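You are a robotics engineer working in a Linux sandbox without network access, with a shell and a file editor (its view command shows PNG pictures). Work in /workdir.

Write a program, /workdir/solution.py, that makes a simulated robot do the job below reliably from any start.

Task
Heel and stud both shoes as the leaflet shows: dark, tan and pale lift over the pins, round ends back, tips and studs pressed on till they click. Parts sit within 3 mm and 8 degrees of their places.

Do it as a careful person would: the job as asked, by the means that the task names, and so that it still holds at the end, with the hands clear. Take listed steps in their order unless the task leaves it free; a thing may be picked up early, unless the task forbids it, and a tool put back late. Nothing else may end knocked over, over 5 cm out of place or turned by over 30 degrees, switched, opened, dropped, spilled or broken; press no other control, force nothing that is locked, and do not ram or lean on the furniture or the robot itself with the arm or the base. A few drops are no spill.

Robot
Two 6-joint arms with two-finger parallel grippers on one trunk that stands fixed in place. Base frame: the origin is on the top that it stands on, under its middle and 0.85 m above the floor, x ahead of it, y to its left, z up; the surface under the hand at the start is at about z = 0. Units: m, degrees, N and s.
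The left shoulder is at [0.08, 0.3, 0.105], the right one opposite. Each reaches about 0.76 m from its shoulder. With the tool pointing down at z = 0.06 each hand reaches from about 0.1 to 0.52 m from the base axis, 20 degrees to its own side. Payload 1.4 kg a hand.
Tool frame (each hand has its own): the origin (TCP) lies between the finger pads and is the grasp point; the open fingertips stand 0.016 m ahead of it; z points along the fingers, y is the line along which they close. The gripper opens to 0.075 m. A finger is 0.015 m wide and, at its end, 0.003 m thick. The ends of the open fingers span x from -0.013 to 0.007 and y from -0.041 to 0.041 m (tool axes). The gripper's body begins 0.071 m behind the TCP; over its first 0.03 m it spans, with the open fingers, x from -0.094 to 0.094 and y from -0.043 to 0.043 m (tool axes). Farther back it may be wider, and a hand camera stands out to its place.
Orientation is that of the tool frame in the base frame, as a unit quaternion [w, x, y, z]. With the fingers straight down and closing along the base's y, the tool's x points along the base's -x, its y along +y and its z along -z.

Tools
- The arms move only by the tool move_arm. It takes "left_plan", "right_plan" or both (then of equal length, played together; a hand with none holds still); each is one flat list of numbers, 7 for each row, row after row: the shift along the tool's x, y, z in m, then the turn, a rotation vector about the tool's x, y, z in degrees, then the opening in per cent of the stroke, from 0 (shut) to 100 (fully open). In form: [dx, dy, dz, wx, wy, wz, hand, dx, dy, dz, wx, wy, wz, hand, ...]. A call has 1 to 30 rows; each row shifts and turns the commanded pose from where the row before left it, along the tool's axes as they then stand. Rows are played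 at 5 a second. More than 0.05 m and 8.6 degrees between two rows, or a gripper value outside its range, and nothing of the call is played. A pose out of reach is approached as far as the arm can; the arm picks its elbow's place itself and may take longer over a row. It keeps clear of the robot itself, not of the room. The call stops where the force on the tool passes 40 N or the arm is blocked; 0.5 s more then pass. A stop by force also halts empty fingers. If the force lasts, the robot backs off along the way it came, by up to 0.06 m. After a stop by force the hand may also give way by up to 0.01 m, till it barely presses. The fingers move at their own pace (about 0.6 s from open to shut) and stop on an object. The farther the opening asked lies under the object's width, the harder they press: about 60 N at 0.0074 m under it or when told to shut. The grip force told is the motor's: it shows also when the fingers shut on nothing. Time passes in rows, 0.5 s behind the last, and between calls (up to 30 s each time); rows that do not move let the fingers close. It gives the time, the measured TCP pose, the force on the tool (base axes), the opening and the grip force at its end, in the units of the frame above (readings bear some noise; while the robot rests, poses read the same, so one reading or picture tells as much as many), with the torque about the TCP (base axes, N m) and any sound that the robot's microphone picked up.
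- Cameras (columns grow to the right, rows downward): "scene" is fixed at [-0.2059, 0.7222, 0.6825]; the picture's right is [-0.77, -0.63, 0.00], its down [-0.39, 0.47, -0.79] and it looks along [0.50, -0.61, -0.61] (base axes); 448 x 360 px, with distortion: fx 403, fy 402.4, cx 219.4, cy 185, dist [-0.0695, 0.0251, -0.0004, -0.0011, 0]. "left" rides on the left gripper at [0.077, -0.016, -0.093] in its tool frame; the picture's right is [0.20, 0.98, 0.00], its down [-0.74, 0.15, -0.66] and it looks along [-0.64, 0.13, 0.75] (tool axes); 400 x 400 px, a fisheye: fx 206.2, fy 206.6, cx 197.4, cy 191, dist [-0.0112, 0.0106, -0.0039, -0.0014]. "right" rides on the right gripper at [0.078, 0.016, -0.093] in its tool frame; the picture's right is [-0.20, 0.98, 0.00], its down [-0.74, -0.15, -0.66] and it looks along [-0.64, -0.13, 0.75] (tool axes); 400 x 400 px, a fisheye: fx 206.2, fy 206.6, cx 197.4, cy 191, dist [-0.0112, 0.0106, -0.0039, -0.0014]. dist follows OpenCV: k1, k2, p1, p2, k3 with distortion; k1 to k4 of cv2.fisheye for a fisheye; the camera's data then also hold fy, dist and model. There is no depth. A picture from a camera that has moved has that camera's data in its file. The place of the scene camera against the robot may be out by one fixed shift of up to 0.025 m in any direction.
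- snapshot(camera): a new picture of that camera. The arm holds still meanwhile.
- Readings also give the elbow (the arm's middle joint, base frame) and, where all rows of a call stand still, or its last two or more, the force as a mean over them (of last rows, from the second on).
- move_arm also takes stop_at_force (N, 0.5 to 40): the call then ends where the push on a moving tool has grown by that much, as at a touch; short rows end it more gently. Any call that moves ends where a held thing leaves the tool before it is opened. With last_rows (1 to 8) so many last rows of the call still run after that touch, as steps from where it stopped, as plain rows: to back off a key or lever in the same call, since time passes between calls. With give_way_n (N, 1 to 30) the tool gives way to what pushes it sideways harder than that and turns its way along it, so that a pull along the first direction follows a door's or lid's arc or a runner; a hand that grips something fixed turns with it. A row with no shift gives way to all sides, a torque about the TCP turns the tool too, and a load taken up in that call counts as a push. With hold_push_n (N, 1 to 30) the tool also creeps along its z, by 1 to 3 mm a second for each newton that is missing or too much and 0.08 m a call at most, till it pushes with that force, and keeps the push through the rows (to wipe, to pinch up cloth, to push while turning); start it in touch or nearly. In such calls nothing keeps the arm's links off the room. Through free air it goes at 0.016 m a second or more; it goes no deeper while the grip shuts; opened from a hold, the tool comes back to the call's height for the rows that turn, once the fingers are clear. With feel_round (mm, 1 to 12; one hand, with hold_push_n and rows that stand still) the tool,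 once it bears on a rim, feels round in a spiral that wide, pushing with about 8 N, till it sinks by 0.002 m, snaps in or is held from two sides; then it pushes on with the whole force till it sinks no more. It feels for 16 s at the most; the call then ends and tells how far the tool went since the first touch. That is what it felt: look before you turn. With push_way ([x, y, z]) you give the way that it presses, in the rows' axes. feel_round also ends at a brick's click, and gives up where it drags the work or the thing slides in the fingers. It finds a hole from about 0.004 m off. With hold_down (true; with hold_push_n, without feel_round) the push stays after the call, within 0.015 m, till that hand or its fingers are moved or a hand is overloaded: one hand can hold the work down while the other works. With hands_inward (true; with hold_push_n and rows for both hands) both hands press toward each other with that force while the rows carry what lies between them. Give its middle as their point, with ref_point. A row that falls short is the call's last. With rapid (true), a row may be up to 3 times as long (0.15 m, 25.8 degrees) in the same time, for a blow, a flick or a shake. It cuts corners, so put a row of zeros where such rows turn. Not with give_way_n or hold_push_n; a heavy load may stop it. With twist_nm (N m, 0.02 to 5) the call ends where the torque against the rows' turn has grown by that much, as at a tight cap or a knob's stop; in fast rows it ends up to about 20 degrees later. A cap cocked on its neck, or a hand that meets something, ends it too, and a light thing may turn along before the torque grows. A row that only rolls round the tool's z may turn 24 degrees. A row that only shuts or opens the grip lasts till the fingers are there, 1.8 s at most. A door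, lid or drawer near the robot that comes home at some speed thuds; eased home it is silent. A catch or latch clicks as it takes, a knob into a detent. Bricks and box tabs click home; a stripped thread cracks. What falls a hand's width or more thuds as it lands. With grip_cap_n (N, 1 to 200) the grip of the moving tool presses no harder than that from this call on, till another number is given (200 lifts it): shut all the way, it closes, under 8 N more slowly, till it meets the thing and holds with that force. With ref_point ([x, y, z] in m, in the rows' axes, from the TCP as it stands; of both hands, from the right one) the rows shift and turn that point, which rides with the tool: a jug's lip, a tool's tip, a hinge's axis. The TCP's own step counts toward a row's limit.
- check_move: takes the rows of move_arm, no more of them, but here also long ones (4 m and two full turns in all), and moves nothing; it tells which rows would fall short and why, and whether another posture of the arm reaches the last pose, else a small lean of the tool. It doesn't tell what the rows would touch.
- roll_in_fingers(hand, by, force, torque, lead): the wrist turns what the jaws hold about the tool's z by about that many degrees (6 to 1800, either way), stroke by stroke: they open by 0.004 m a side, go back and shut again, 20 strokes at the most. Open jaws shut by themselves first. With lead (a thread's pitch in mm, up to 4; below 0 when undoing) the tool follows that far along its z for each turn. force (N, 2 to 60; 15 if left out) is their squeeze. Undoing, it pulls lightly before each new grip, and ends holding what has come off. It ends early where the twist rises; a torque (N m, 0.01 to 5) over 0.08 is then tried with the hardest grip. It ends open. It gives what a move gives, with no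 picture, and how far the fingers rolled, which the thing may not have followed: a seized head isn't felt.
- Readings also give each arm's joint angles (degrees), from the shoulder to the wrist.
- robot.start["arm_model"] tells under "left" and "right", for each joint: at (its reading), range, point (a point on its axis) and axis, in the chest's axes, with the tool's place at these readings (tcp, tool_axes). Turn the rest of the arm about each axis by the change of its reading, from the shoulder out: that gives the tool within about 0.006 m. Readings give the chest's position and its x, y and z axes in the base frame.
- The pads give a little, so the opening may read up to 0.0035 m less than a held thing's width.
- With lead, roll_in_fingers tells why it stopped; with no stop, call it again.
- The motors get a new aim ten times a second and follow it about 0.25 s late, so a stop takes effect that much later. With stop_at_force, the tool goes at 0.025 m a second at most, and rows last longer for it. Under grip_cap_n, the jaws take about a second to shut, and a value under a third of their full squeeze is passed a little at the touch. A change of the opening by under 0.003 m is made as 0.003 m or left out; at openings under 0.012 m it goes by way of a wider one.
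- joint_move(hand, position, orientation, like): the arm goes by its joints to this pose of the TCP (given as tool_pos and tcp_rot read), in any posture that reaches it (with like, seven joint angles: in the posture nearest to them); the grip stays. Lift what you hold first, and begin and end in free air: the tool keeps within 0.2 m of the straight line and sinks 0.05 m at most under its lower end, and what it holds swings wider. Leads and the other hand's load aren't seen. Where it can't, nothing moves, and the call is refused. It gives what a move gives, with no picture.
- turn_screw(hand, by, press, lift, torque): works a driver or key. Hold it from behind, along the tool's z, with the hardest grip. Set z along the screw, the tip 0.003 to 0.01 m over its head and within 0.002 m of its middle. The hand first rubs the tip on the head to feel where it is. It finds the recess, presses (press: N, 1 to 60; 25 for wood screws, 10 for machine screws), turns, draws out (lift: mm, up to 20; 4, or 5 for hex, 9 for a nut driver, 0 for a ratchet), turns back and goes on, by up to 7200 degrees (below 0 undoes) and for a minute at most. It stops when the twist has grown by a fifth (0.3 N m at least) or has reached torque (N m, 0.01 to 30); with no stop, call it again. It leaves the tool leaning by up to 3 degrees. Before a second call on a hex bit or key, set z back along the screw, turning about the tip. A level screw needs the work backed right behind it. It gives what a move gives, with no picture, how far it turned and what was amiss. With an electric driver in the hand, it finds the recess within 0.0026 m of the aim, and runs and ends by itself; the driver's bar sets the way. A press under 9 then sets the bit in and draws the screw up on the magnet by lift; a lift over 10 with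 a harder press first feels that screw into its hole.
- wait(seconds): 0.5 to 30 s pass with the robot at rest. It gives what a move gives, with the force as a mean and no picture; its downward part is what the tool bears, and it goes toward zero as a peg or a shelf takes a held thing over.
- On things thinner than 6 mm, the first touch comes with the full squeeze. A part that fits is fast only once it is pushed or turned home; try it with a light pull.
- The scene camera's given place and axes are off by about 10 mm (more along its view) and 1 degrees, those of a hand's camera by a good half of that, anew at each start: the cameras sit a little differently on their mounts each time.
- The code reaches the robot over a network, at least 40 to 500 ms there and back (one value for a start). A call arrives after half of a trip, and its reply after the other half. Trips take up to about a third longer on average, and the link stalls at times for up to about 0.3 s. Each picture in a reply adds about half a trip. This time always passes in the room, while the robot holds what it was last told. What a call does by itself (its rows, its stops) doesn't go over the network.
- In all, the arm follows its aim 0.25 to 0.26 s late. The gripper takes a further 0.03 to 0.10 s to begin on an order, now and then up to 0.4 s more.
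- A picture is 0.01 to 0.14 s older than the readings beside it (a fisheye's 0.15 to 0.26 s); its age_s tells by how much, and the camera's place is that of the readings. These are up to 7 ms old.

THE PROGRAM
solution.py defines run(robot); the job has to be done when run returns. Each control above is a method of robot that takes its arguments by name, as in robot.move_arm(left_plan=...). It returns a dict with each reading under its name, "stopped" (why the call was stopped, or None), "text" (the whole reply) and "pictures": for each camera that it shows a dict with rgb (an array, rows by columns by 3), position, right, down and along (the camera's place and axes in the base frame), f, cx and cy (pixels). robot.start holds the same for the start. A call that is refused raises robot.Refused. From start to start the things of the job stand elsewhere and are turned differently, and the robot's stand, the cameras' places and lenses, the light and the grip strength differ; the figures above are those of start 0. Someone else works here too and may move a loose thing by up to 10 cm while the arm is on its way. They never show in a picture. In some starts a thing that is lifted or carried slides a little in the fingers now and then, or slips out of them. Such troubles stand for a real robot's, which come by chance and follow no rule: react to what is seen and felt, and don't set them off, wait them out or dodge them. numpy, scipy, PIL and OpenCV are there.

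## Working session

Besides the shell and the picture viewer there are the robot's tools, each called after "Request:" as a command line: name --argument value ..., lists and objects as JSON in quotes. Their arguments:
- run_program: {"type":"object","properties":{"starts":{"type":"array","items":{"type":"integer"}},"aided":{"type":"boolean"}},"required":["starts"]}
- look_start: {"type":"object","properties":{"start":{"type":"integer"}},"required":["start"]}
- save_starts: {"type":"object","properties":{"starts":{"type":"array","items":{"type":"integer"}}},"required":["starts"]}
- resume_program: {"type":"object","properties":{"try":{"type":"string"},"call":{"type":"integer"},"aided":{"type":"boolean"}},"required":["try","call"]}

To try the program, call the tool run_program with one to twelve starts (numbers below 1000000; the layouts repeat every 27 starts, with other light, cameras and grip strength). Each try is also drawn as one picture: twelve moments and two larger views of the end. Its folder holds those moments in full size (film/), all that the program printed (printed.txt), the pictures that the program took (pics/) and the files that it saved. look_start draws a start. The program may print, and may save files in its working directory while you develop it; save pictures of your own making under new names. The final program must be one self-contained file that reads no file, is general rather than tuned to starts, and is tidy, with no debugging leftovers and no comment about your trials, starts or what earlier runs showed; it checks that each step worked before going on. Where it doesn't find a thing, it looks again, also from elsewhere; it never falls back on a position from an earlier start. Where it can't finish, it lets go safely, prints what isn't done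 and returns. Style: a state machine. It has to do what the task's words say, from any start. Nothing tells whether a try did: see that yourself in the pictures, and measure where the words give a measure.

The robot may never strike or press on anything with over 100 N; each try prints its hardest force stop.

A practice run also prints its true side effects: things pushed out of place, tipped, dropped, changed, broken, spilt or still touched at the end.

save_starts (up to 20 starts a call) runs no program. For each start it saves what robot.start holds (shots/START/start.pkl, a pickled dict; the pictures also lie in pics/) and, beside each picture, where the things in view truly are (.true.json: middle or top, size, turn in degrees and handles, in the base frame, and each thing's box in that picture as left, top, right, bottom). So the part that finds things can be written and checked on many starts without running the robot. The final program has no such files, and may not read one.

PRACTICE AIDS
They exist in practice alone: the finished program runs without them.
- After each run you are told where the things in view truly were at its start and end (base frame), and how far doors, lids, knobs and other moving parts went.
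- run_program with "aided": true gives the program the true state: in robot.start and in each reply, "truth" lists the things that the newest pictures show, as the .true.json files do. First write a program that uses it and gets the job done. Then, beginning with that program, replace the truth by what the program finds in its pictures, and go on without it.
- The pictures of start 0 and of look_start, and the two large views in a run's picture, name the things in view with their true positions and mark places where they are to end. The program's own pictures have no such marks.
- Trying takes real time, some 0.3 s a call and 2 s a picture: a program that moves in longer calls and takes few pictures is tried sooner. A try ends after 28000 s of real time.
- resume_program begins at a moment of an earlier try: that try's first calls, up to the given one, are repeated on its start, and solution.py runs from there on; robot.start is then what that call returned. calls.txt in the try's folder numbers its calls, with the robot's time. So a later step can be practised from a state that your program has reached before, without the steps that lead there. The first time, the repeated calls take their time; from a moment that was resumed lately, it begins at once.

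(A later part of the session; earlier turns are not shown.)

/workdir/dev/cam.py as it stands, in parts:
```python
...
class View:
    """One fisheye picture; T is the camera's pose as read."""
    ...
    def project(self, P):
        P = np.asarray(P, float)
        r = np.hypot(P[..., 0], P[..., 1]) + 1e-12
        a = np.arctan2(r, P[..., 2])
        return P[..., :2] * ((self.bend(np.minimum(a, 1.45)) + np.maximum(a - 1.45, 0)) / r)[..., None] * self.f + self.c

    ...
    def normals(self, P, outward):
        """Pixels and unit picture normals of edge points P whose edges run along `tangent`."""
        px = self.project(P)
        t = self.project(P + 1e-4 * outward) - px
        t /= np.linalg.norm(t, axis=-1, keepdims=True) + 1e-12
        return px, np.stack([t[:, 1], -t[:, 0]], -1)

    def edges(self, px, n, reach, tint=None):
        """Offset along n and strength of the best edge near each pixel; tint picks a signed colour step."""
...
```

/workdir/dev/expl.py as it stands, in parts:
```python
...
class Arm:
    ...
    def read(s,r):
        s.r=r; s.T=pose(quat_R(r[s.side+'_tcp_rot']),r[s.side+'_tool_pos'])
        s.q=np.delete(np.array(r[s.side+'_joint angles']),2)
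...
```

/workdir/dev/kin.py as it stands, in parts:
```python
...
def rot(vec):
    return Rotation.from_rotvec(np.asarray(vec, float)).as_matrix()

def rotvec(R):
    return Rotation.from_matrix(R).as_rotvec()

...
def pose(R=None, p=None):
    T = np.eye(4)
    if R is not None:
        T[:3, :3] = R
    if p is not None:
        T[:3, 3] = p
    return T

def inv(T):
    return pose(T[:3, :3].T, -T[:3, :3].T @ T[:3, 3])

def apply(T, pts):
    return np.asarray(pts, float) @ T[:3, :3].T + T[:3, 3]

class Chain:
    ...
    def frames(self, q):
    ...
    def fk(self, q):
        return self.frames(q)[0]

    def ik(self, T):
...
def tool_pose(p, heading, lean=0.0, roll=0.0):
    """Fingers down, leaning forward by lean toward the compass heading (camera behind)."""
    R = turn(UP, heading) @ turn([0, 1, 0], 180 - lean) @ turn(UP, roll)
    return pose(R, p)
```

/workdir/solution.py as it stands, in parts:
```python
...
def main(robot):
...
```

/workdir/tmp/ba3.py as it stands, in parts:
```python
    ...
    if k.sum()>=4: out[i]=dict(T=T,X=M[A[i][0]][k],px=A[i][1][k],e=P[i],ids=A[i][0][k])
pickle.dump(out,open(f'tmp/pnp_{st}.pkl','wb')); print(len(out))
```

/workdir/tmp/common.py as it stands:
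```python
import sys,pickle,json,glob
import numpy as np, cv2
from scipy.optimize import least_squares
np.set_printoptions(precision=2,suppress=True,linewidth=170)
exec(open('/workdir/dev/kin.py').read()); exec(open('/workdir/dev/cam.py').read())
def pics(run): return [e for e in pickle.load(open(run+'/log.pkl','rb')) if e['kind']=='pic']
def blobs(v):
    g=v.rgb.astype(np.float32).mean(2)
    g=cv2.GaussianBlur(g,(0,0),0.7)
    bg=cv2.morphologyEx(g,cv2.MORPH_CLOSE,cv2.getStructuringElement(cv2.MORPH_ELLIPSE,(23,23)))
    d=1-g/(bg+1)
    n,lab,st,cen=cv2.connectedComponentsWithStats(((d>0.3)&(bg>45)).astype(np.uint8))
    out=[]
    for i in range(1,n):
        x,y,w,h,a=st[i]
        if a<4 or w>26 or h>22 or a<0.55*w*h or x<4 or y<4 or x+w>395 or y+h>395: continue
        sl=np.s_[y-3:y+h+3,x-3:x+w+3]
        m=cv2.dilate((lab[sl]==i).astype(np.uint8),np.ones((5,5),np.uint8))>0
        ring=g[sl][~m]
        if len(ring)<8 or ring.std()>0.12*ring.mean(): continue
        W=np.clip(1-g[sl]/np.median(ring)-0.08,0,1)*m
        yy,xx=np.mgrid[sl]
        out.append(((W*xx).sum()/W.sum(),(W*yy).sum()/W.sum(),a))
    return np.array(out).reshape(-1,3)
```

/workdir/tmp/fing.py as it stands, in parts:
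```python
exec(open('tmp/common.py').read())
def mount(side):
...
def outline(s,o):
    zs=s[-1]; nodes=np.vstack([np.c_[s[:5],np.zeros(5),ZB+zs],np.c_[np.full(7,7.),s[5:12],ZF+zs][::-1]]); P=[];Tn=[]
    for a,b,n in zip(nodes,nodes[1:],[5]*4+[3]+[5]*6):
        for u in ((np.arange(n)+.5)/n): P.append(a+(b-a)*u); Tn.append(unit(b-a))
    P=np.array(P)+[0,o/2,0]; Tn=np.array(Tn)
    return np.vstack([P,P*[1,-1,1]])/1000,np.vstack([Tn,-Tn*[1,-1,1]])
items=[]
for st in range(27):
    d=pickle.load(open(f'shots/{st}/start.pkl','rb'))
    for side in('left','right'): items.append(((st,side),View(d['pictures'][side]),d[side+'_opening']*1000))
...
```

View /workdir/tmp/b.png

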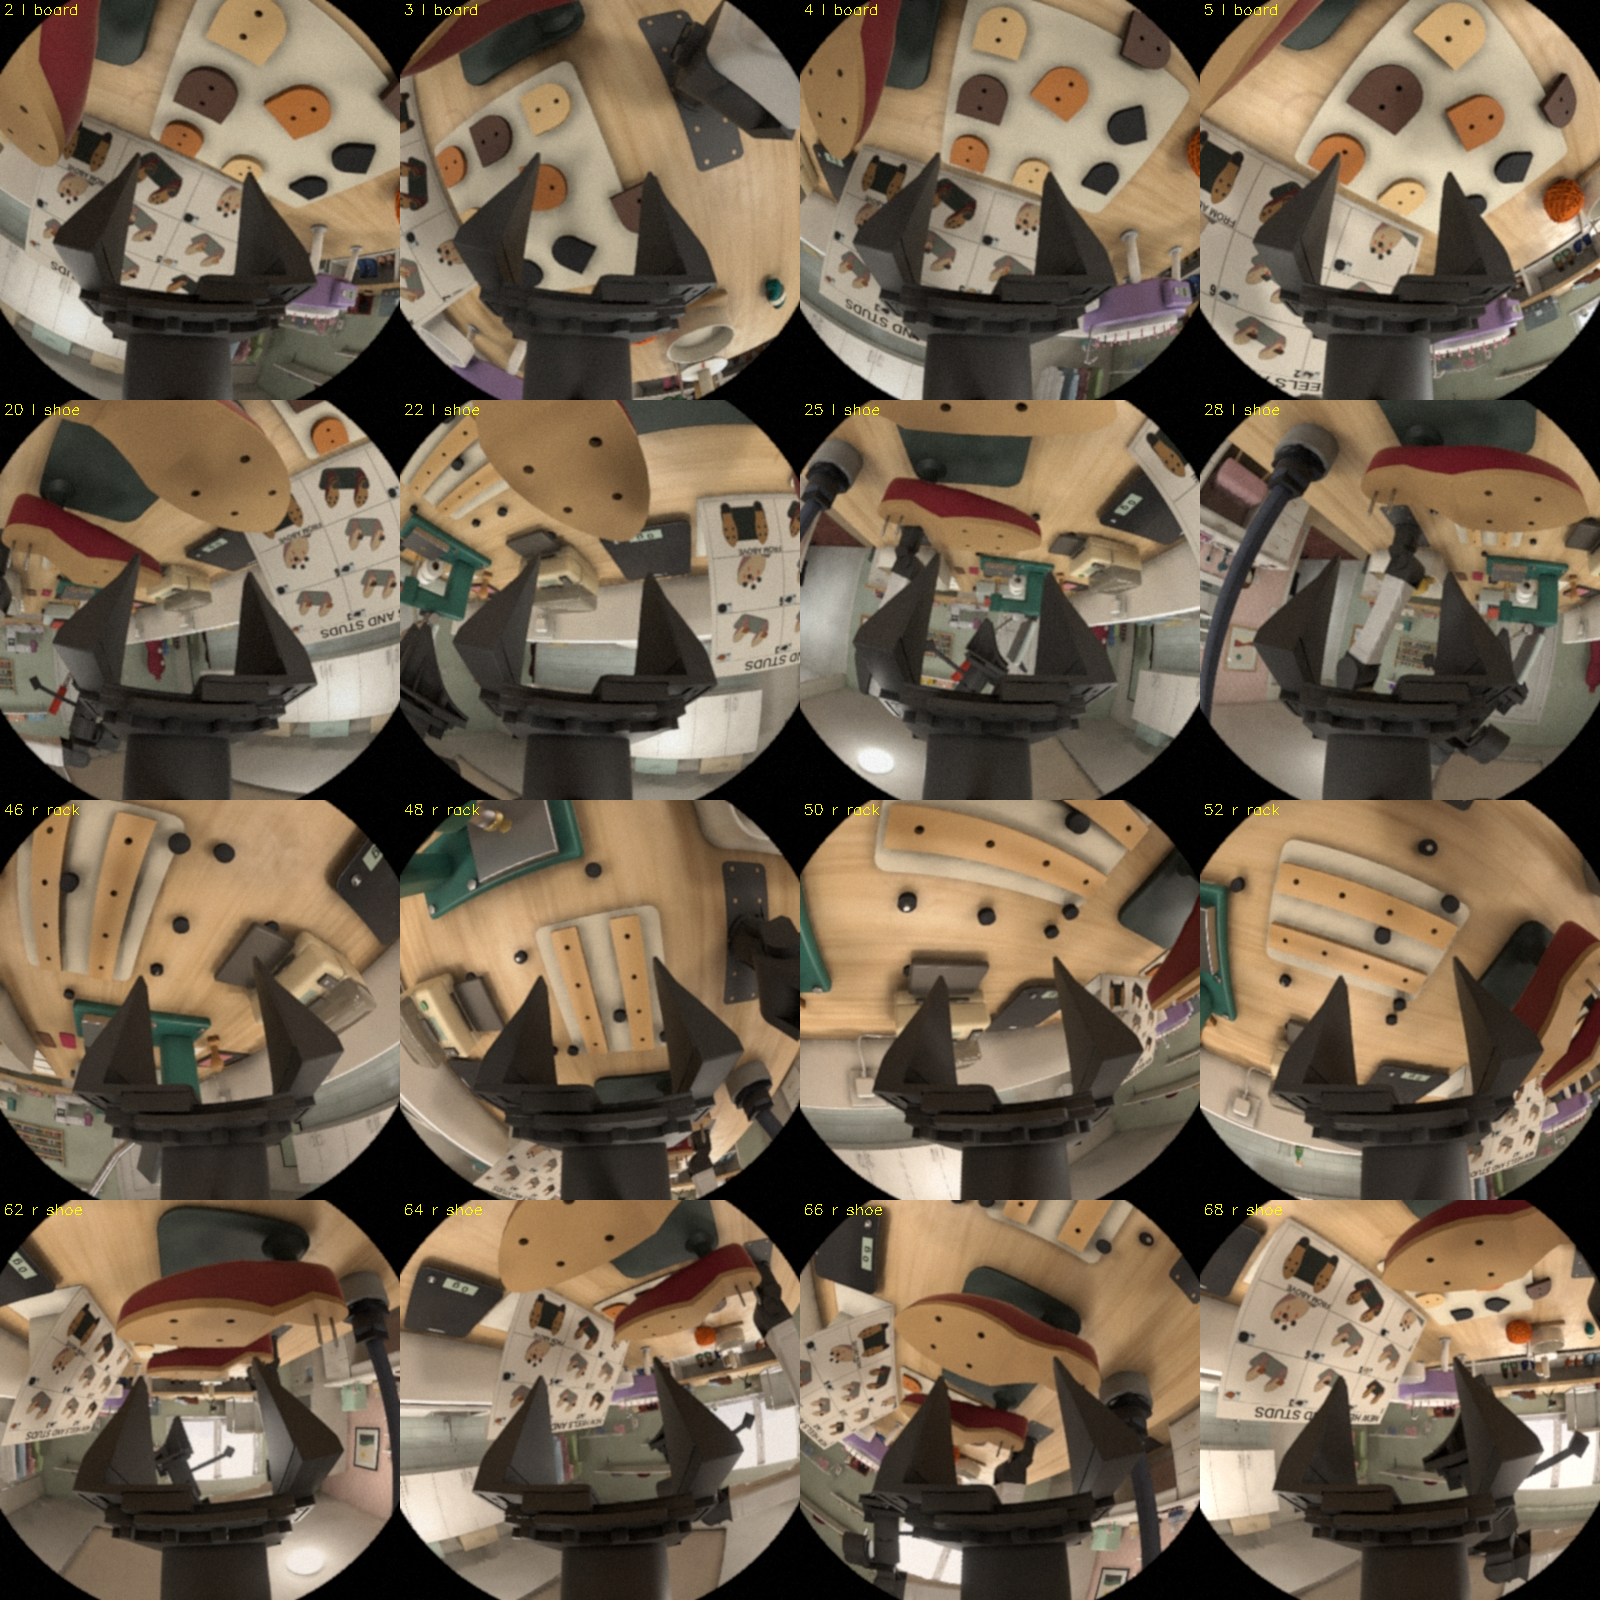

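```bash
cd /workdir && cat > dev/body.py <<'EOF'

class Body:
    """Where an arm's tool and camera truly are for given joint readings."""
    OFFSET, SAG, SLACK, PLAY, SHIFT, TILT, MOUNT = (slice(a, b) for a, b in
        ((0, 6), (6, 12), (12, 18), (18, 24), (24, 27), (27, 29), (29, 35)))

    def __init__(self, side):
        self.chain = Chain(side)
        s = self.chain.s
        u, _, v = np.linalg.svd([[.2026 * s, -.7384, -.6432], [.9792, .1527 * s, .1332 * s], [0, -.6569, .754]])
        self.mount0 = pose(u @ v, [.07742, -.01582 * s, -.0938])
        self.k = np.zeros(35)

    def weight(self, q):
        def energy(q):
            T, F = self.chain.frames(q)
            return 9.81 * (0.6 * F[0, 2] + 1.05 * F[1, 2] + 0.45 * F[2, 2] + 0.4 * F[3, 2] + 0.8 * apply(T, [-0.044, 0, -0.11])[2])
        e = energy(q)
        return np.array([(e - energy(q + 0.01 * d)) / np.radians(0.01) for d in np.eye(6)])

    def bias(self, q, way, k):
        g = self.weight(q)
        return k[self.OFFSET] + k[self.SAG] * g + k[self.SLACK] * np.tanh(g / 0.15) + k[self.PLAY] * way

    def stand(self, k):
        return pose(rot(np.radians([*k[self.TILT], 0])), k[self.SHIFT] / 1000)

    def mount(self, k=None):
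        m = (self.k if k is None else k)[self.MOUNT]
        return self.mount0 @ pose(rot(np.radians(m[:3])), m[3:] / 1000)

    def tool(self, q, way):
        return self.stand(self.k) @ self.chain.fk(q + self.bias(q, way, self.k))

    def joints(self, T, way=0):
        true = self.chain.ik(inv(self.stand(self.k)) @ T)
        return None if true is None else true - self.bias(true - self.k[self.OFFSET], way, self.k)
EOF
cat > tmp/k0.py <<'EOF'
exec(open('tmp/common.py').read()); exec(open('dev/body.py').read())
src=open('tmp/fing.py').read()
exec(src[src.index('ZB='):src.index('items=[]')])
S=np.r_[-38.32,-29.63,-21.53,-12.28,-3.32,18.96,14.83,10.67,6.70,4.91,3.25,1.06,4.74]
out={}
for st in (0,13):
  D=pickle.load(open(f'tmp/pnp_{st}.pkl','rb')); st0=pickle.load(open(f'shots/{st}/start.pkl','rb'))
  for side in('left','right'):
    E=[d for d in D.values() if d['e']['side']==side]; b=Body(side); ch=b.chain
    for d in E:
        d['v']=View(d['e']['pic']); d['q']=ch.ik(d['v'].T@inv(b.mount0)); d['g']=b.weight(d['q'])
        mv=d['e']['mv']; d['dir']=np.sign(ch.ik(mv['cmd'])-ch.ik(mv['prev']['cmd'])) if mv and mv['prev'] else np.zeros(6)
    sg=np.r_[1,1,1,3,1,3, .01,.3,.3,.6,.3,.01, .01,.1,.1,.3,.3,.01, .2,.05,.05,.05,.1,.1, 15,15,15,1,1, .4,.4,.4,4,4,7]
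    P,Tn=outline(S,74.9); V=[d['v'] for d in E[::4]]
    def cam(d,k): return b.stand(k)@ch.fk(d['q']+k[b.OFFSET]+k[b.SAG]*d['g']+k[b.SLACK]*np.tanh(d['g']/.15)+k[b.PLAY]*d['dir'])@b.mount(k)
    k=np.zeros(35); obs=[]
    def res(k):
        r=[(d['v'].project(apply(inv(cam(d,k)),d['X']))-d['px']).ravel()*2 for d in E]+[k/sg]
        for v,ob,n,ok in obs: r.append(((v.project(apply(inv(b.mount(k)),P))-ob)*n).sum(1)[ok]*1.0)
        return np.concatenate(r)
    for it,reach in enumerate((0,5,3,2.5)):
        if reach:
            obs=[]
            for v in V:
                T=inv(b.mount(k)); px,n=v.normals(apply(T,P),Tn@T[:3,:3].T); t,w=v.edges(px,n,reach,np.ones(3)/3); obs.append((v,px+t[:,None]*n,n,w>15))
        k=least_squares(res,k,max_nfev=8,loss='soft_l1').x
        print(st,side,'mount',k[b.MOUNT],'shift',k[b.SHIFT],'tilt',k[b.TILT],'off',k[:6])
    out[st,side]=np.round(k,3).tolist()
open('dev/k0.py','w').write('K0='+repr(out)+'\n')
EOF
time python3 tmp/k0.py
```

```text
0 left mount [ 0.11 -0.23  0.75  0.46  0.27 -2.24] shift [ 4.95 -0.81  1.12] tilt [1.43 1.04] off [-1.66 -0.22 -0.71  2.35 -0.12 -1.54]
0 left mount [-0.26  0.31  0.28  1.47  1.88 -4.5 ] shift [11.27 -1.18  0.87] tilt [0.66 0.94] off [-0.34 -0.46 -0.84  3.28  0.5  -1.11]
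0 left mount [-0.06  0.51 -0.04  1.06  3.5  -6.27] shift [18.89 -1.6  -3.39] tilt [-0.03 -1.11] off [ 0.25  0.5  -0.32  3.43  0.9  -0.95]
0 left mount [-0.07  0.5  -0.03  1.09  3.48 -6.34] shift [18.88 -1.62 -3.43] tilt [-0.04 -1.15] off [ 0.23  0.4  -0.3   3.43  0.89 -0.96]
0 right mount [ 0.1   0.28  0.17  0.08  0.28 -3.5 ] shift [-2.1  -1.66  1.66] tilt [ 0.1  -1.04] off [-0.19  1.07 -0.38 -1.21 -0.06 -2.05]
0 right mount [ 0.35  0.51  0.01 -0.86  1.42 -3.03] shift [-1.9  -1.36  0.61] tilt [ 0.11 -1.03] off [-0.14  0.74 -0.83 -1.1   0.   -1.76]
0 right mount [ 0.36  0.51  0.02 -0.84  1.41 -2.98] shift [-1.91 -1.36  0.63] tilt [ 0.11 -1.03] off [-0.14  0.73 -0.85 -1.09  0.   -1.77]
0 right mount [ 0.36  0.52  0.01 -0.88  1.4  -2.95] shift [-1.91 -1.36  0.66] tilt [ 0.11 -1.03] off [-0.14  0.73 -0.86 -1.09  0.   -1.75]
13 left mount [ 0.36  0.08 -1.49 -0.61 -0.65 -0.53] shift [-1.35  0.05 -0.33] tilt [-0.   -1.27] off [ 0.66 -0.18 -0.21 -1.66  0.87  2.6 ]
13 left mount [-0.18  0.26 -0.29 -2.74 -1.76 -4.57] shift [-6.58 -0.16 -1.06] tilt [ 0.02 -0.82] off [ 0.02 -0.11 -0.21 -2.46  0.49  2.85]
13 left mount [-0.39  0.33 -0.19 -3.13 -2.55 -4.93] shift [-6.74  0.14  0.08] tilt [ 0.01 -0.74] off [-0.02 -0.02 -0.44 -2.58  0.39  2.83]
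13 left mount [-0.39  0.35 -0.22 -3.2  -2.56 -4.95] shift [-6.74  0.15  0.11] tilt [ 0.01 -0.74] off [-0.02 -0.02 -0.31 -2.59  0.39  2.79]
13 right mount [-0.57 -0.44 -1.54 -0.43  0.19  0.02] shift [ 0.19 -0.11  0.05] tilt [-0.37  0.02] off [-0.42  0.04 -0.06  0.27  0.7  -1.81]
13 right mount [-0.69 -0.07 -0.09 -4.26  1.69  0.53] shift [ 8.94  1.79 -3.42] tilt [-0.06 -0.5 ] off [ 0.35  0.1  -0.37  1.95  0.52 -3.15]
13 right mount [-0.51 -0.22  0.25 -3.99  2.22  0.94] shift [ 9.03  2.1  -4.14] tilt [-0.05 -0.53] off [ 0.38 -0.11 -0.7   2.05  0.59 -3.49]
13 right mount [-0.51 -0.21  0.24 -4.03  2.22  0.98] shift [ 9.03  2.1  -4.12] tilt [-0.05 -0.53] off [ 0.38 -0.11 -0.71  2.06  0.59 -3.47]
real	0m15.812s
user	0m24.375s
sys	0m0.204s
```

```bash
cd /workdir && cat > dev/t_arm.py <<'EOF'
import pickle
LOG=[]
OUT=open('verbose.txt','w')
np.set_printoptions(precision=1,suppress=True,linewidth=200)
def note(*a): print(*a,file=OUT,flush=True)
def quat_R(q): return Rotation.from_quat([q[1],q[2],q[3],q[0]]).as_matrix()
class Arm:
    LAG=np.array([.3,.55,.6,.5,.5,.45])
    def __init__(s,robot,side,k):
        s.robot,s.side=robot,side; s.b=Body(side); s.b.k=np.array(k); s.ch=s.b.chain; s.way=np.zeros(6); s.q=None
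        s.read(robot.start); s.aim=s.q.copy(); s.grip=100
    def read(s,r):
        s.r=r; q=s.ch.ik(pose(quat_R(r[s.side+'_tcp_rot']),r[s.side+'_tool_pos']))
        if s.q is not None: s.way=np.where(abs(q-s.q)>0.15,np.sign(q-s.q),s.way)
        s.q=q; s.T=s.b.tool(q,s.way); s.open=r[s.side+'_opening']
    def play(s,qs,grip=None,tag='',**kw):
        if grip is not None: s.grip=grip
        for i in range(0,len(qs),30):
            out=[]; c=s.ch.fk(s.aim)
            for q in qs[i:i+30]:
                P=s.ch.fk(q); D=inv(c)@P; out+=list(D[:3,3])+list(np.degrees(rotvec(D[:3,:3])))+[s.grip]; c=P
            r=s.robot.move_arm(**{s.side+'_plan':[float(x) for x in out]},**kw); s.read(r); s.aim=np.array(q,float)
            extra=[l for l in r['text'].split('\n') if not l.startswith(('clock','left_','right_','chest','left joints','right joints'))]
            note(s.side[0],r['clock'],tag,'T',s.T[:3,3]*1000,'lag',s.aim-s.q,'F',r[s.side+'_force'],'open',s.open,r[s.side+'_grasp_force'],r['stopped'],extra,{k:v for k,v in r.items() if not k.startswith(('left','right','chest','clock','text','stopped','pictures','truth'))})
            LOG.append(dict(kind='move',side=s.side,aim=s.aim.copy(),q=s.q.copy(),kw=kw,r={k:v for k,v in r.items() if k not in('pictures',)}))
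            if r['stopped']:
                s.aim=s.q.copy(); return r
        return r
    def ramp(s,q0,q1,step=0.04):
        n=1
        while True:
            Q=[q0+(q1-q0)*k/n for k in range(n+1)]; P=[s.ch.fk(q) for q in Q]
            if all(np.linalg.norm((a-b)[:3,3])<step and np.linalg.norm(rotvec(a[:3,:3].T@b[:3,:3]))<np.radians(8) for a,b in zip(P,P[1:])): return Q[1:]
            n+=1
    def go(s,T,step=0.04,**kw):
        q=s.b.joints(T,s.way); way=np.where(abs(q-s.q)>0.12,np.sign(q-s.q),0); q=s.b.joints(T,np.where(way,way,s.way))
        assert (np.minimum(q-s.ch.LOW,s.ch.HIGH-q)>1).all(),q
        lag=np.where(way==s.way,np.clip((s.aim-s.q)*way,s.LAG-.3,s.LAG+.3),s.LAG)
        aim=np.where(way==0,s.aim,q+way*lag)
        r=s.play(s.ramp(s.aim,aim,step)+[aim],**kw); note('    err',(s.T-T)[:3,3]*1000,np.degrees(rotvec(s.T[:3,:3]@T[:3,:3].T))); return r
    def settle(s,T,tol=0.0008,n=4):
        for i in range(n):
            s.go(T,0.04 if i==0 else 0.01)
            if np.linalg.norm((s.T-T)[:3,3])<tol: break
    def nudge(s,d,step=0.004,**kw):
        P=s.ch.fk(s.aim); n=int(np.linalg.norm(d)/step)+1
        return s.play([s.ch.ik(pose(P[:3,:3],P[:3,3]+np.array(d)*k/n)) for k in range(1,n+1)],**kw)
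    def fingers(s,grip,**kw): return s.play([s.aim],grip,**kw)
    def snap(s,tag=''):
        r=s.robot.snapshot(camera=s.side); p=r['pictures'][s.side]
        LOG.append(dict(kind='pic',tag=tag,side=s.side,pic=p,T=s.T.copy(),q=s.q.copy(),way=s.way.copy(),k=s.b.k,open=s.open,truth=r.get('truth')))
        note('  pic',sum(e['kind']=='pic' for e in LOG)-1,tag)
        return r.get('truth')
def up(T,dz): return pose(T[:3,:3],T[:3,3]+[0,0,dz])
def run(robot):
    try: main(robot)
    finally: pickle.dump(LOG,open('log.pkl','wb'))
EOF
cat > mk.sh <<'EOF'
#!/bin/bash
cd /workdir; cat dev/kin.py dev/body.py dev/k0.py dev/t_arm.py "$@" > solution.py; python3 -m py_compile solution.py
EOF
cat shots/0/pics/000_left.true.json | head -c 1200; python3 - <<'EOF'
import pickle
L=pickle.load(open('/workdir/runs/006_start0/log.pkl','rb'))
e=[e for e in L if e['kind']=='pic'][4]
print(e['truth'])
EOF
grep -n "jack\|J=" tmp/ba2.py | head
```

```text
{"time_s": 0.0, "things": [{"name": "shoe jack", "centre": [0.235, 0.058, 0.07], "size": [0.281, 0.235, 0.14], "yaw": -90.0, "tilt": 0, "foot_top_z": [0.0, 0.14], "box": [-26, -36, 137, 117]}, {"name": "dark heel lift", "centre": [0.171, 0.415, 0.01], "size": [0.058, 0.057, 0.01], "yaw": -176.0, "tilt": 11, "foot_top_z": [0.0, 0.021], "box": [301, -25, 364, 16]}, {"name": "tan heel lift", "centre": [0.268, 0.351, 0.013], "size": [0.054, 0.055, 0.01], "yaw": -106.0, "tilt": 0, "foot_top_z": [0.008, 0.018], "box": [228, -5, 307, 64]}, {"name": "pale heel lift", "centre": [0.395, 0.363, 0.013], "size": [0.05, 0.053, 0.01], "yaw": -90.0, "tilt": 0, "foot_top_z": [0.008, 0.018], "box": [223, 108, 273, 157]}, {"name": "dark heel lift", "centre": [0.309, 0.268, 0.013], "size": [0.058, 0.057, 0.01], "yaw": -90.0, "tilt": 0, "foot_top_z": [0.008, 0.018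], "box": [147, 14, 212, 74]}, {"name": "tan heel lift", "centre": [0.394, 0.268, 0.013], "size": [0.054, 0.055, 0.01], "yaw": -90.0, "tilt": 0, "foot_top_z": [0.008, 0.018], "box": [143, 91, 194, 145]}, {"name": "pale heel lift", "centre": [0.228, 0.268, 0.013], "size": [0.05, 0.053, 0.01], "yaw": -90.0, "tilt": 0, "foot_top_z": [0.008, 0.018None
```

```bash
cd /workdir && cat > dev/t1.py <<'EOF'
def holding(centre,heading,lean,local):
    T=tool_pose([0,0,0],heading,lean); T[:3,3]=np.array(centre)-T[:3,:3]@np.array(local); return T
def truth(A,tag):
    t=A.snap(tag)
    if t: note('    ',[(x['name'][:6],np.round(np.array(x['centre'])*1000).astype(int).tolist(),x['yaw'],x['tilt']) for x in (t['things'] if isinstance(t,dict) else t) if x['centre'][2]>0.03])
LIFT=[.0015,0,.0136]; STUD=[.0048,0,.0133]
def lift(L,xy,R,level,heel,off=(0,0),tip=False):
    G=holding([*xy,0.013],-90,20,LIFT)
    L.go(up(G,0.13),grip=100); L.go(up(G,0.03)); L.settle(up(G,0.012)); L.go(G,0.004); truth(L,'grasp')
    L.fingers(0,grip_cap_n=20); L.fingers(0); truth(L,'shut')
    L.nudge([0,0,0.03],0.01); L.go(up(G,0.17))
    P=holding([heel[0]+(0.028-R)/2+off[0],heel[1]+off[1],0.145],-90,20,LIFT)
    L.go(up(P,0.035)); L.settle(up(P,0.010)); L.go(up(P,0.003),0.004); truth(L,'hover')
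    for i in range(3):
        L.nudge([0,0,-0.004],0.002,tag='down')
    truth(L,'in')
    if tip:
        down=L.T[:3,:3].T@[0,0,-1]
        L.play([L.aim]*15,hold_push_n=25,push_way=down.tolist(),tag='press'); L.aim=L.q.copy()
    else:
        L.nudge([0,0,-(0.026-level*0.01)],0.002,tag='down')
    truth(L,'seat')
    L.fingers(100); L.nudge([0,0,0.05],0.01); truth(L,'clear'); L.go(up(P,0.05))
def stud(A,c,head,hole,off,feel):
    G=holding([c[0],c[1],c[2]+0.0035],head,40,STUD)
    A.go(up(G,0.16),grip=50); A.go(up(G,0.04)); A.settle(up(G,0.012)); A.go(G,0.004); truth(A,'grasp')
    A.fingers(0,grip_cap_n=40); A.fingers(0); truth(A,'shut')
    A.nudge([0,0,0.03],0.01); A.go(up(G,0.19))
    h=np.degrees(np.arctan2(hole[1]+0.3,hole[0]-0.06))
    P=holding([hole[0]+off[0],hole[1]+off[1],0.1465],h,40,STUD)
    A.go(up(P,0.04)); A.settle(up(P,0.010)); A.go(up(P,0.002),0.004); truth(A,'hover')
    for i in range(3): A.nudge([0,0,-0.003],0.002,tag='down')
    truth(A,'in')
    down=A.T[:3,:3].T@[0,0,-1]
    A.play([A.aim]*15,hold_push_n=25,push_way=down.tolist(),tag='press',**({'feel_round':feel} if feel else {})); A.aim=A.q.copy()
    truth(A,'seat')
    A.fingers(50); A.nudge([0,0,0.04],0.01); truth(A,'clear'); A.go(up(P,0.05)); A.go(up(G,0.19))
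def main(robot):
    L,R=Arm(robot,'left',K0[0,'left']),Arm(robot,'right',K0[0,'right'])
    heel=(0.1488,0.158)
    lift(L,(.309,.268),.029,0,heel); lift(L,(.394,.268),.027,1,heel); lift(L,(.228,.268),.025,2,heel); lift(L,(.357,.458),.0235,3,heel,tip=True)
    L.go(tool_pose([.3,.3,.2],0,20))
    stud(R,(.367,-.244,.008),10,(.302,-.024),(0,0),0)
    stud(R,(.371,-.157,.008),10,(.260,-.021),(0.002,0),5)
    stud(R,(.331,-.163,.016),10,(.302,-.060),(0,0.003),5)
EOF
./mk.sh dev/t1.py
```

```text
(no output)
```

Request:
run_program --starts '[0]' --aided true

```text
start 0: the program crashed; ended at 16 s after 12 calls; force stops 0; side effects: hl lift10 is still touched; picture: runs/009_start0/film.png
truly, at the start (base frame, m): shoe jack middle [0.235, 0.058, 0.07], turned -90.0 degrees; dark heel lift middle [0.171, 0.415, 0.01], turned -176.0 degrees; tan heel lift middle [0.268, 0.351, 0.013], turned -106.0 degrees; pale heel lift middle [0.395, 0.363, 0.013], turned -90.0 degrees; dark heel lift middle [0.309, 0.268, 0.013], turned -90.0 degrees; tan heel lift middle [0.394, 0.268, 0.013], turned -90.0 degrees; pale heel lift middle [0.228, 0.268, 0.013], turned -90.0 degrees; rubber heel tip middle [0.274, 0.442, 0.013], turned 44.0 degrees; sole stud middle [0.249, -0.22, 0.016], turned -133.0 degrees; sole stud middle [0.148, -0.218, 0.008], turned 173.0 degrees; sole stud middle [0.371, -0.157, 0.008], turned -109.0 degrees; rubber heel tip middle [0.357, 0.458, 0.013], turned -90.0 degrees; sole stud middle [0.364, -0.321, 0.008], turned 48.0 degrees; sole stud middle [0.367, -0.244, 0.008], turned -81.0 degrees; sole stud middle [0.245, -0.403, 0.008], turned -95.0 degrees; sole stud middle [0.331, -0.163, 0.016], turned 159.0 degrees
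truly, at the end (base frame, m): shoe jack middle [0.235, 0.058, 0.07], turned -90.0 degrees; dark heel lift middle [0.171, 0.415, 0.01], turned -176.0 degrees; tan heel lift middle [0.268, 0.351, 0.013], turned -106.0 degrees; pale heel lift middle [0.395, 0.363, 0.013], turned -90.0 degrees; dark heel lift middle [0.304, 0.269, 0.033], turned -90.0 degrees; tan heel lift middle [0.394, 0.268, 0.013], turned -90.0 degrees; pale heel lift middle [0.228, 0.268, 0.013], turned -90.0 degrees; rubber heel tip middle [0.274, 0.442, 0.013], turned 44.0 degrees; sole stud middle [0.249, -0.22, 0.016], turned -133.0 degrees; sole stud middle [0.148, -0.218, 0.008], turned 173.0 degrees; sole stud middle [0.371, -0.157, 0.008], turned -109.0 degrees; rubber heel tip middle [0.357, 0.458, 0.013], turned -90.0 degrees; sole stud middle [0.364, -0.321, 0.008], turned 48.0 degrees; sole stud middle [0.367, -0.244, 0.008], turned -81.0 degrees; sole stud middle [0.245, -0.403, 0.008], turned -95.0 degrees; sole stud middle [0.331, -0.163, 0.016], turned 159.0 degrees
Traceback (most recent call last):
  File "solution.py", line 178, in run
    try: main(robot)
         ~~~~^^^^^^^
  File "solution.py", line 220, in main
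    lift(L,(.309,.268),.029,0,heel); lift(L,(.394,.268),.027,1,heel); lift(L,(.228,.268),.025,2,heel); lift(L,(.357,.458),.0235,3,heel,tip=True)
    ~~~~^^^^^^^^^^^^^^^^^^^^^^^^^^^
  File "solution.py", line 190, in lift
    L.nudge([0,0,0.03],0.01); L.go(up(G,0.17))
                              ~~~~^^^^^^^^^^^^
  File "solution.py", line 159, in go
    assert (np.minimum(q-s.ch.LOW,s.ch.HIGH-q)>1).all(),q
           ~~~~~~~~~~~~~~~~~~~~~~~~~~~~~~~~~~~~~~~~~~^^
AssertionError: [  2.9  -5.7  92.1  89.2  68.9 -85.9]
```

```bash
cd /workdir && sed -i 's/L.go(up(G,0.13),grip=100)/L.go(tool_pose([.25,.3,.2],0,25,-60),grip=100); L.go(up(G,0.09))/; s/L.go(up(G,0.17))/L.go(up(G,0.09)); L.go(tool_pose([.25,.3,.2],0,25,-60))/' dev/t1.py && ./mk.sh dev/t1.py && python3 - <<'EOF'
exec(open('/workdir/dev/kin.py').read())
ch=Chain('left'); print(ch.ik(tool_pose([.25,.3,.2],0,25,-60)),ch.ik(tool_pose([.25,.3,.2],0,25,60)), ch.ik(tool_pose([.149,.158,.195],-90,20)), ch.ik(tool_pose([.149,.158,.21],-90,20)),ch.ik(tool_pose([.149,.158,.12],-90,20)))
EOF
cat runs/009_start0/verbose.txt
```

```text
[-15.23075411 -31.55750907 112.63056123  74.7025907   83.62560423
  46.13856276] [ 15.23075411 -31.55750907 112.63056123  74.7025907   96.37439577
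 -46.13856276] [ 54.91569138 -26.88943477 108.15012567  82.1537015   78.66256872
 -33.42651304] [ 54.91569138 -25.56281253 103.76393759  85.21326734  78.66256872
 -33.42651304] [ 54.91569138 -31.17769963 127.85490363  66.73718841  78.66256872
 -33.42651304]
l 3.2  T [309.7 271.  157. ] lag [ 0.  -0.6  0.8 -0.5 -0.8 -0.7] F [3.2, 0.8, 2.2] open 0.0749 0.1 None [] {}
    err [ 0.7 -0.2  0.7] [ 0.3 -0.1 -0. ]
l 4.8  T [308.  271.4  56.4] lag [ 0.   0.7  0.7 -0.7 -0.4  0.1] F [-0.7, -2.0, 1.9] open 0.0749 0.0 None [] {}
    err [-1.   0.1  0.1] [-0.4 -0.1 -0.5]
l 6.0  T [308.2 273.2  37.4] lag [ 0.5  0.5  0.7 -0.8  0.1  0.3] F [0.8, 1.6, 2.9] open 0.0749 0.1 None [] {}
    err [-0.8  2.  -0.9] [0.4 0.4 0.3]
l 7.1  T [308.5 271.   37.5] lag [ 0.4 -0.3  0.3 -0.5 -0.5 -0.3] F [3.8, 1.0, 0.1] open 0.0749 0.1 None [] {}
    err [-0.5 -0.3 -0.8] [-0.  -0.2 -0.2]
l 8.2  T [307.9 270.3  38.9] lag [ 0.4  0.5 -0.4  0.  -0.3  0.6] F [-3.4, 0.7, -1.0] open 0.0749 0.0 None [] {}
    err [-1.1 -1.   0.6] [-0.2  0.4 -0.1]
l 9.4  T [308.6 271.2  37.3] lag [ 0.3  0.3  0.7 -0.5  0.2  0.3] F [2.7, 2.3, 3.4] open 0.0749 0.1 None [] {}
    err [-0.4 -0.  -1. ] [ 0.3  0.3 -0. ]
l 11.0  T [308.3 271.   27. ] lag [-0.3  0.4  0.7 -0.8 -0.4 -0.3] F [0.4, -1.8, 3.3] open 0.0749 0.0 None [] {}
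    err [-0.7 -0.2  0.7] [-0.1  0.1 -0.1]
  pic 0 grasp
     [('shoe j', [235, 58, 70], -90.0, 0)]
l 13.5  T [309.6 271.1  27.1] lag [-0.2  0.4  0.7 -0.5 -0.4 -0.4] F [2.4, -0.1, 4.7] open 0.0562 16.8 None [] {}
l 14.4  T [309.6 271.1  27.1] lag [-0.2  0.4  0.7 -0.5 -0.4 -0.4] F [2.3, -1.5, 4.6] open 0.0562 16.6 None [] {}
  pic 1 shut
     [('shoe j', [235, 58, 70], -90.0, 0)]
l 16.3  T [305.5 271.5  47.3] lag [-0.1 -0.6 -0.6  0.6 -0.2 -0.1] F [-1.2, -1.3, -2.6] open 0.0562 17.2 None [] {}
```

```bash
cd /workdir && sed -i 's/,0,25,-60)/,0,25,60)/g; s/L.nudge(\[0,0,0.03\],0.01)/L.go(up(G,0.03),0.01)/; s/A.nudge(\[0,0,0.03\],0.01)/A.go(up(G,0.03),0.01)/; s/L.nudge(\[0,0,0.05\],0.01)/L.go(up(L.T,0.04),0.01)/; s/A.nudge(\[0,0,0.04\],0.01)/A.go(up(A.T,0.04),0.01)/; s/L.go(up(P,0.05))/L.go(up(P,0.04))/' dev/t1.py && ./mk.sh dev/t1.py
```

```text
(no output)
```

Request:
run_program --starts '[0]' --aided true

```text
start 0: the program crashed; ended at 123 s after 91 calls; force stops 0; side effects: none; picture: runs/010_start0/film.png
truly, at the start (base frame, m): shoe jack middle [0.235, 0.058, 0.07], turned -90.0 degrees; dark heel lift middle [0.171, 0.415, 0.01], turned -176.0 degrees; tan heel lift middle [0.268, 0.351, 0.013], turned -106.0 degrees; pale heel lift middle [0.395, 0.363, 0.013], turned -90.0 degrees; dark heel lift middle [0.309, 0.268, 0.013], turned -90.0 degrees; tan heel lift middle [0.394, 0.268, 0.013], turned -90.0 degrees; pale heel lift middle [0.228, 0.268, 0.013], turned -90.0 degrees; rubber heel tip middle [0.274, 0.442, 0.013], turned 44.0 degrees; sole stud middle [0.249, -0.22, 0.016], turned -133.0 degrees; sole stud middle [0.148, -0.218, 0.008], turned 173.0 degrees; sole stud middle [0.371, -0.157, 0.008], turned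 -109.0 degrees; rubber heel tip middle [0.357, 0.458, 0.013], turned -90.0 degrees; sole stud middle [0.364, -0.321, 0.008], turned 48.0 degrees; sole stud middle [0.367, -0.244, 0.008], turned -81.0 degrees; sole stud middle [0.245, -0.403, 0.008], turned -95.0 degrees; sole stud middle [0.331, -0.163, 0.016], turned 159.0 degrees
truly, at the end (base frame, m): shoe jack middle [0.235, 0.058, 0.07], turned -90.0 degrees; dark heel lift middle [0.171, 0.414, 0.01], turned -176.0 degrees; tan heel lift middle [0.268, 0.351, 0.013], turned -106.0 degrees; pale heel lift middle [0.395, 0.363, 0.013], turned -90.0 degrees; dark heel lift middle [0.147, 0.158, 0.11], turned -91.0 degrees; tan heel lift middle [0.148, 0.158, 0.12], turned -90.0 degrees; pale heel lift middle [0.149, 0.158, 0.13], turned -90.0 degrees; rubber heel tip middle [0.274, 0.442, 0.013], turned 44.0 degrees; sole stud middle [0.249, -0.22, 0.016], turned -133.0 degrees; sole stud middle [0.371, -0.157, 0.008], turned -109.0 degrees; rubber heel tip middle [0.357, 0.458, 0.013], turned -90.0 degrees; sole stud middle [0.364, -0.321, 0.008], turned 48.0 degrees; sole stud middle [0.367, -0.244, 0.008], turned -81.0 degrees; sole stud middle [0.245, -0.403, 0.008], turned -95.0 degrees; sole stud middle [0.331, -0.163, 0.016], turned 159.0 degrees; label printer print button middle [0.54, -0.305, 0.07], slid to -0.0 (shut 0.0, open 0.002)
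truly, parts that move: label printer print button slides from 0 (shut) to 2 (open) mm: -0 at the start, -0 to -0 on the way, -0 at the end
Traceback (most recent call last):
  File "solution.py", line 178, in run
    try: main(robot)
         ~~~~^^^^^^^
  File "solution.py", line 220, in main
    lift(L,(.309,.268),.029,0,heel); lift(L,(.394,.268),.027,1,heel); lift(L,(.228,.268),.025,2,heel); lift(L,(.357,.458),.0235,3,heel,tip=True)
                                                                                                       ~~~~^^^^^^^^^^^^^^^^^^^^^^^^^^^^^^^^^^^^^
  File "solution.py", line 188, in lift
    L.go(tool_pose([.25,.3,.2],0,25,60),grip=100); L.go(up(G,0.09)); L.go(up(G,0.03)); L.settle(up(G,0.012)); L.go(G,0.004); truth(L,'grasp')
                                                   ~~~~^^^^^^^^^^^^
  File "solution.py", line 159, in go
    assert (np.minimum(q-s.ch.LOW,s.ch.HIGH-q)>1).all(),q
           ~~~~~~~~~~~~~~~~~~~~~~~~~~~~~~~~~~~~~~~~~~^^
AssertionError: [ -32.5   16.7   86.2   84.8   72.6 -122.7]
```

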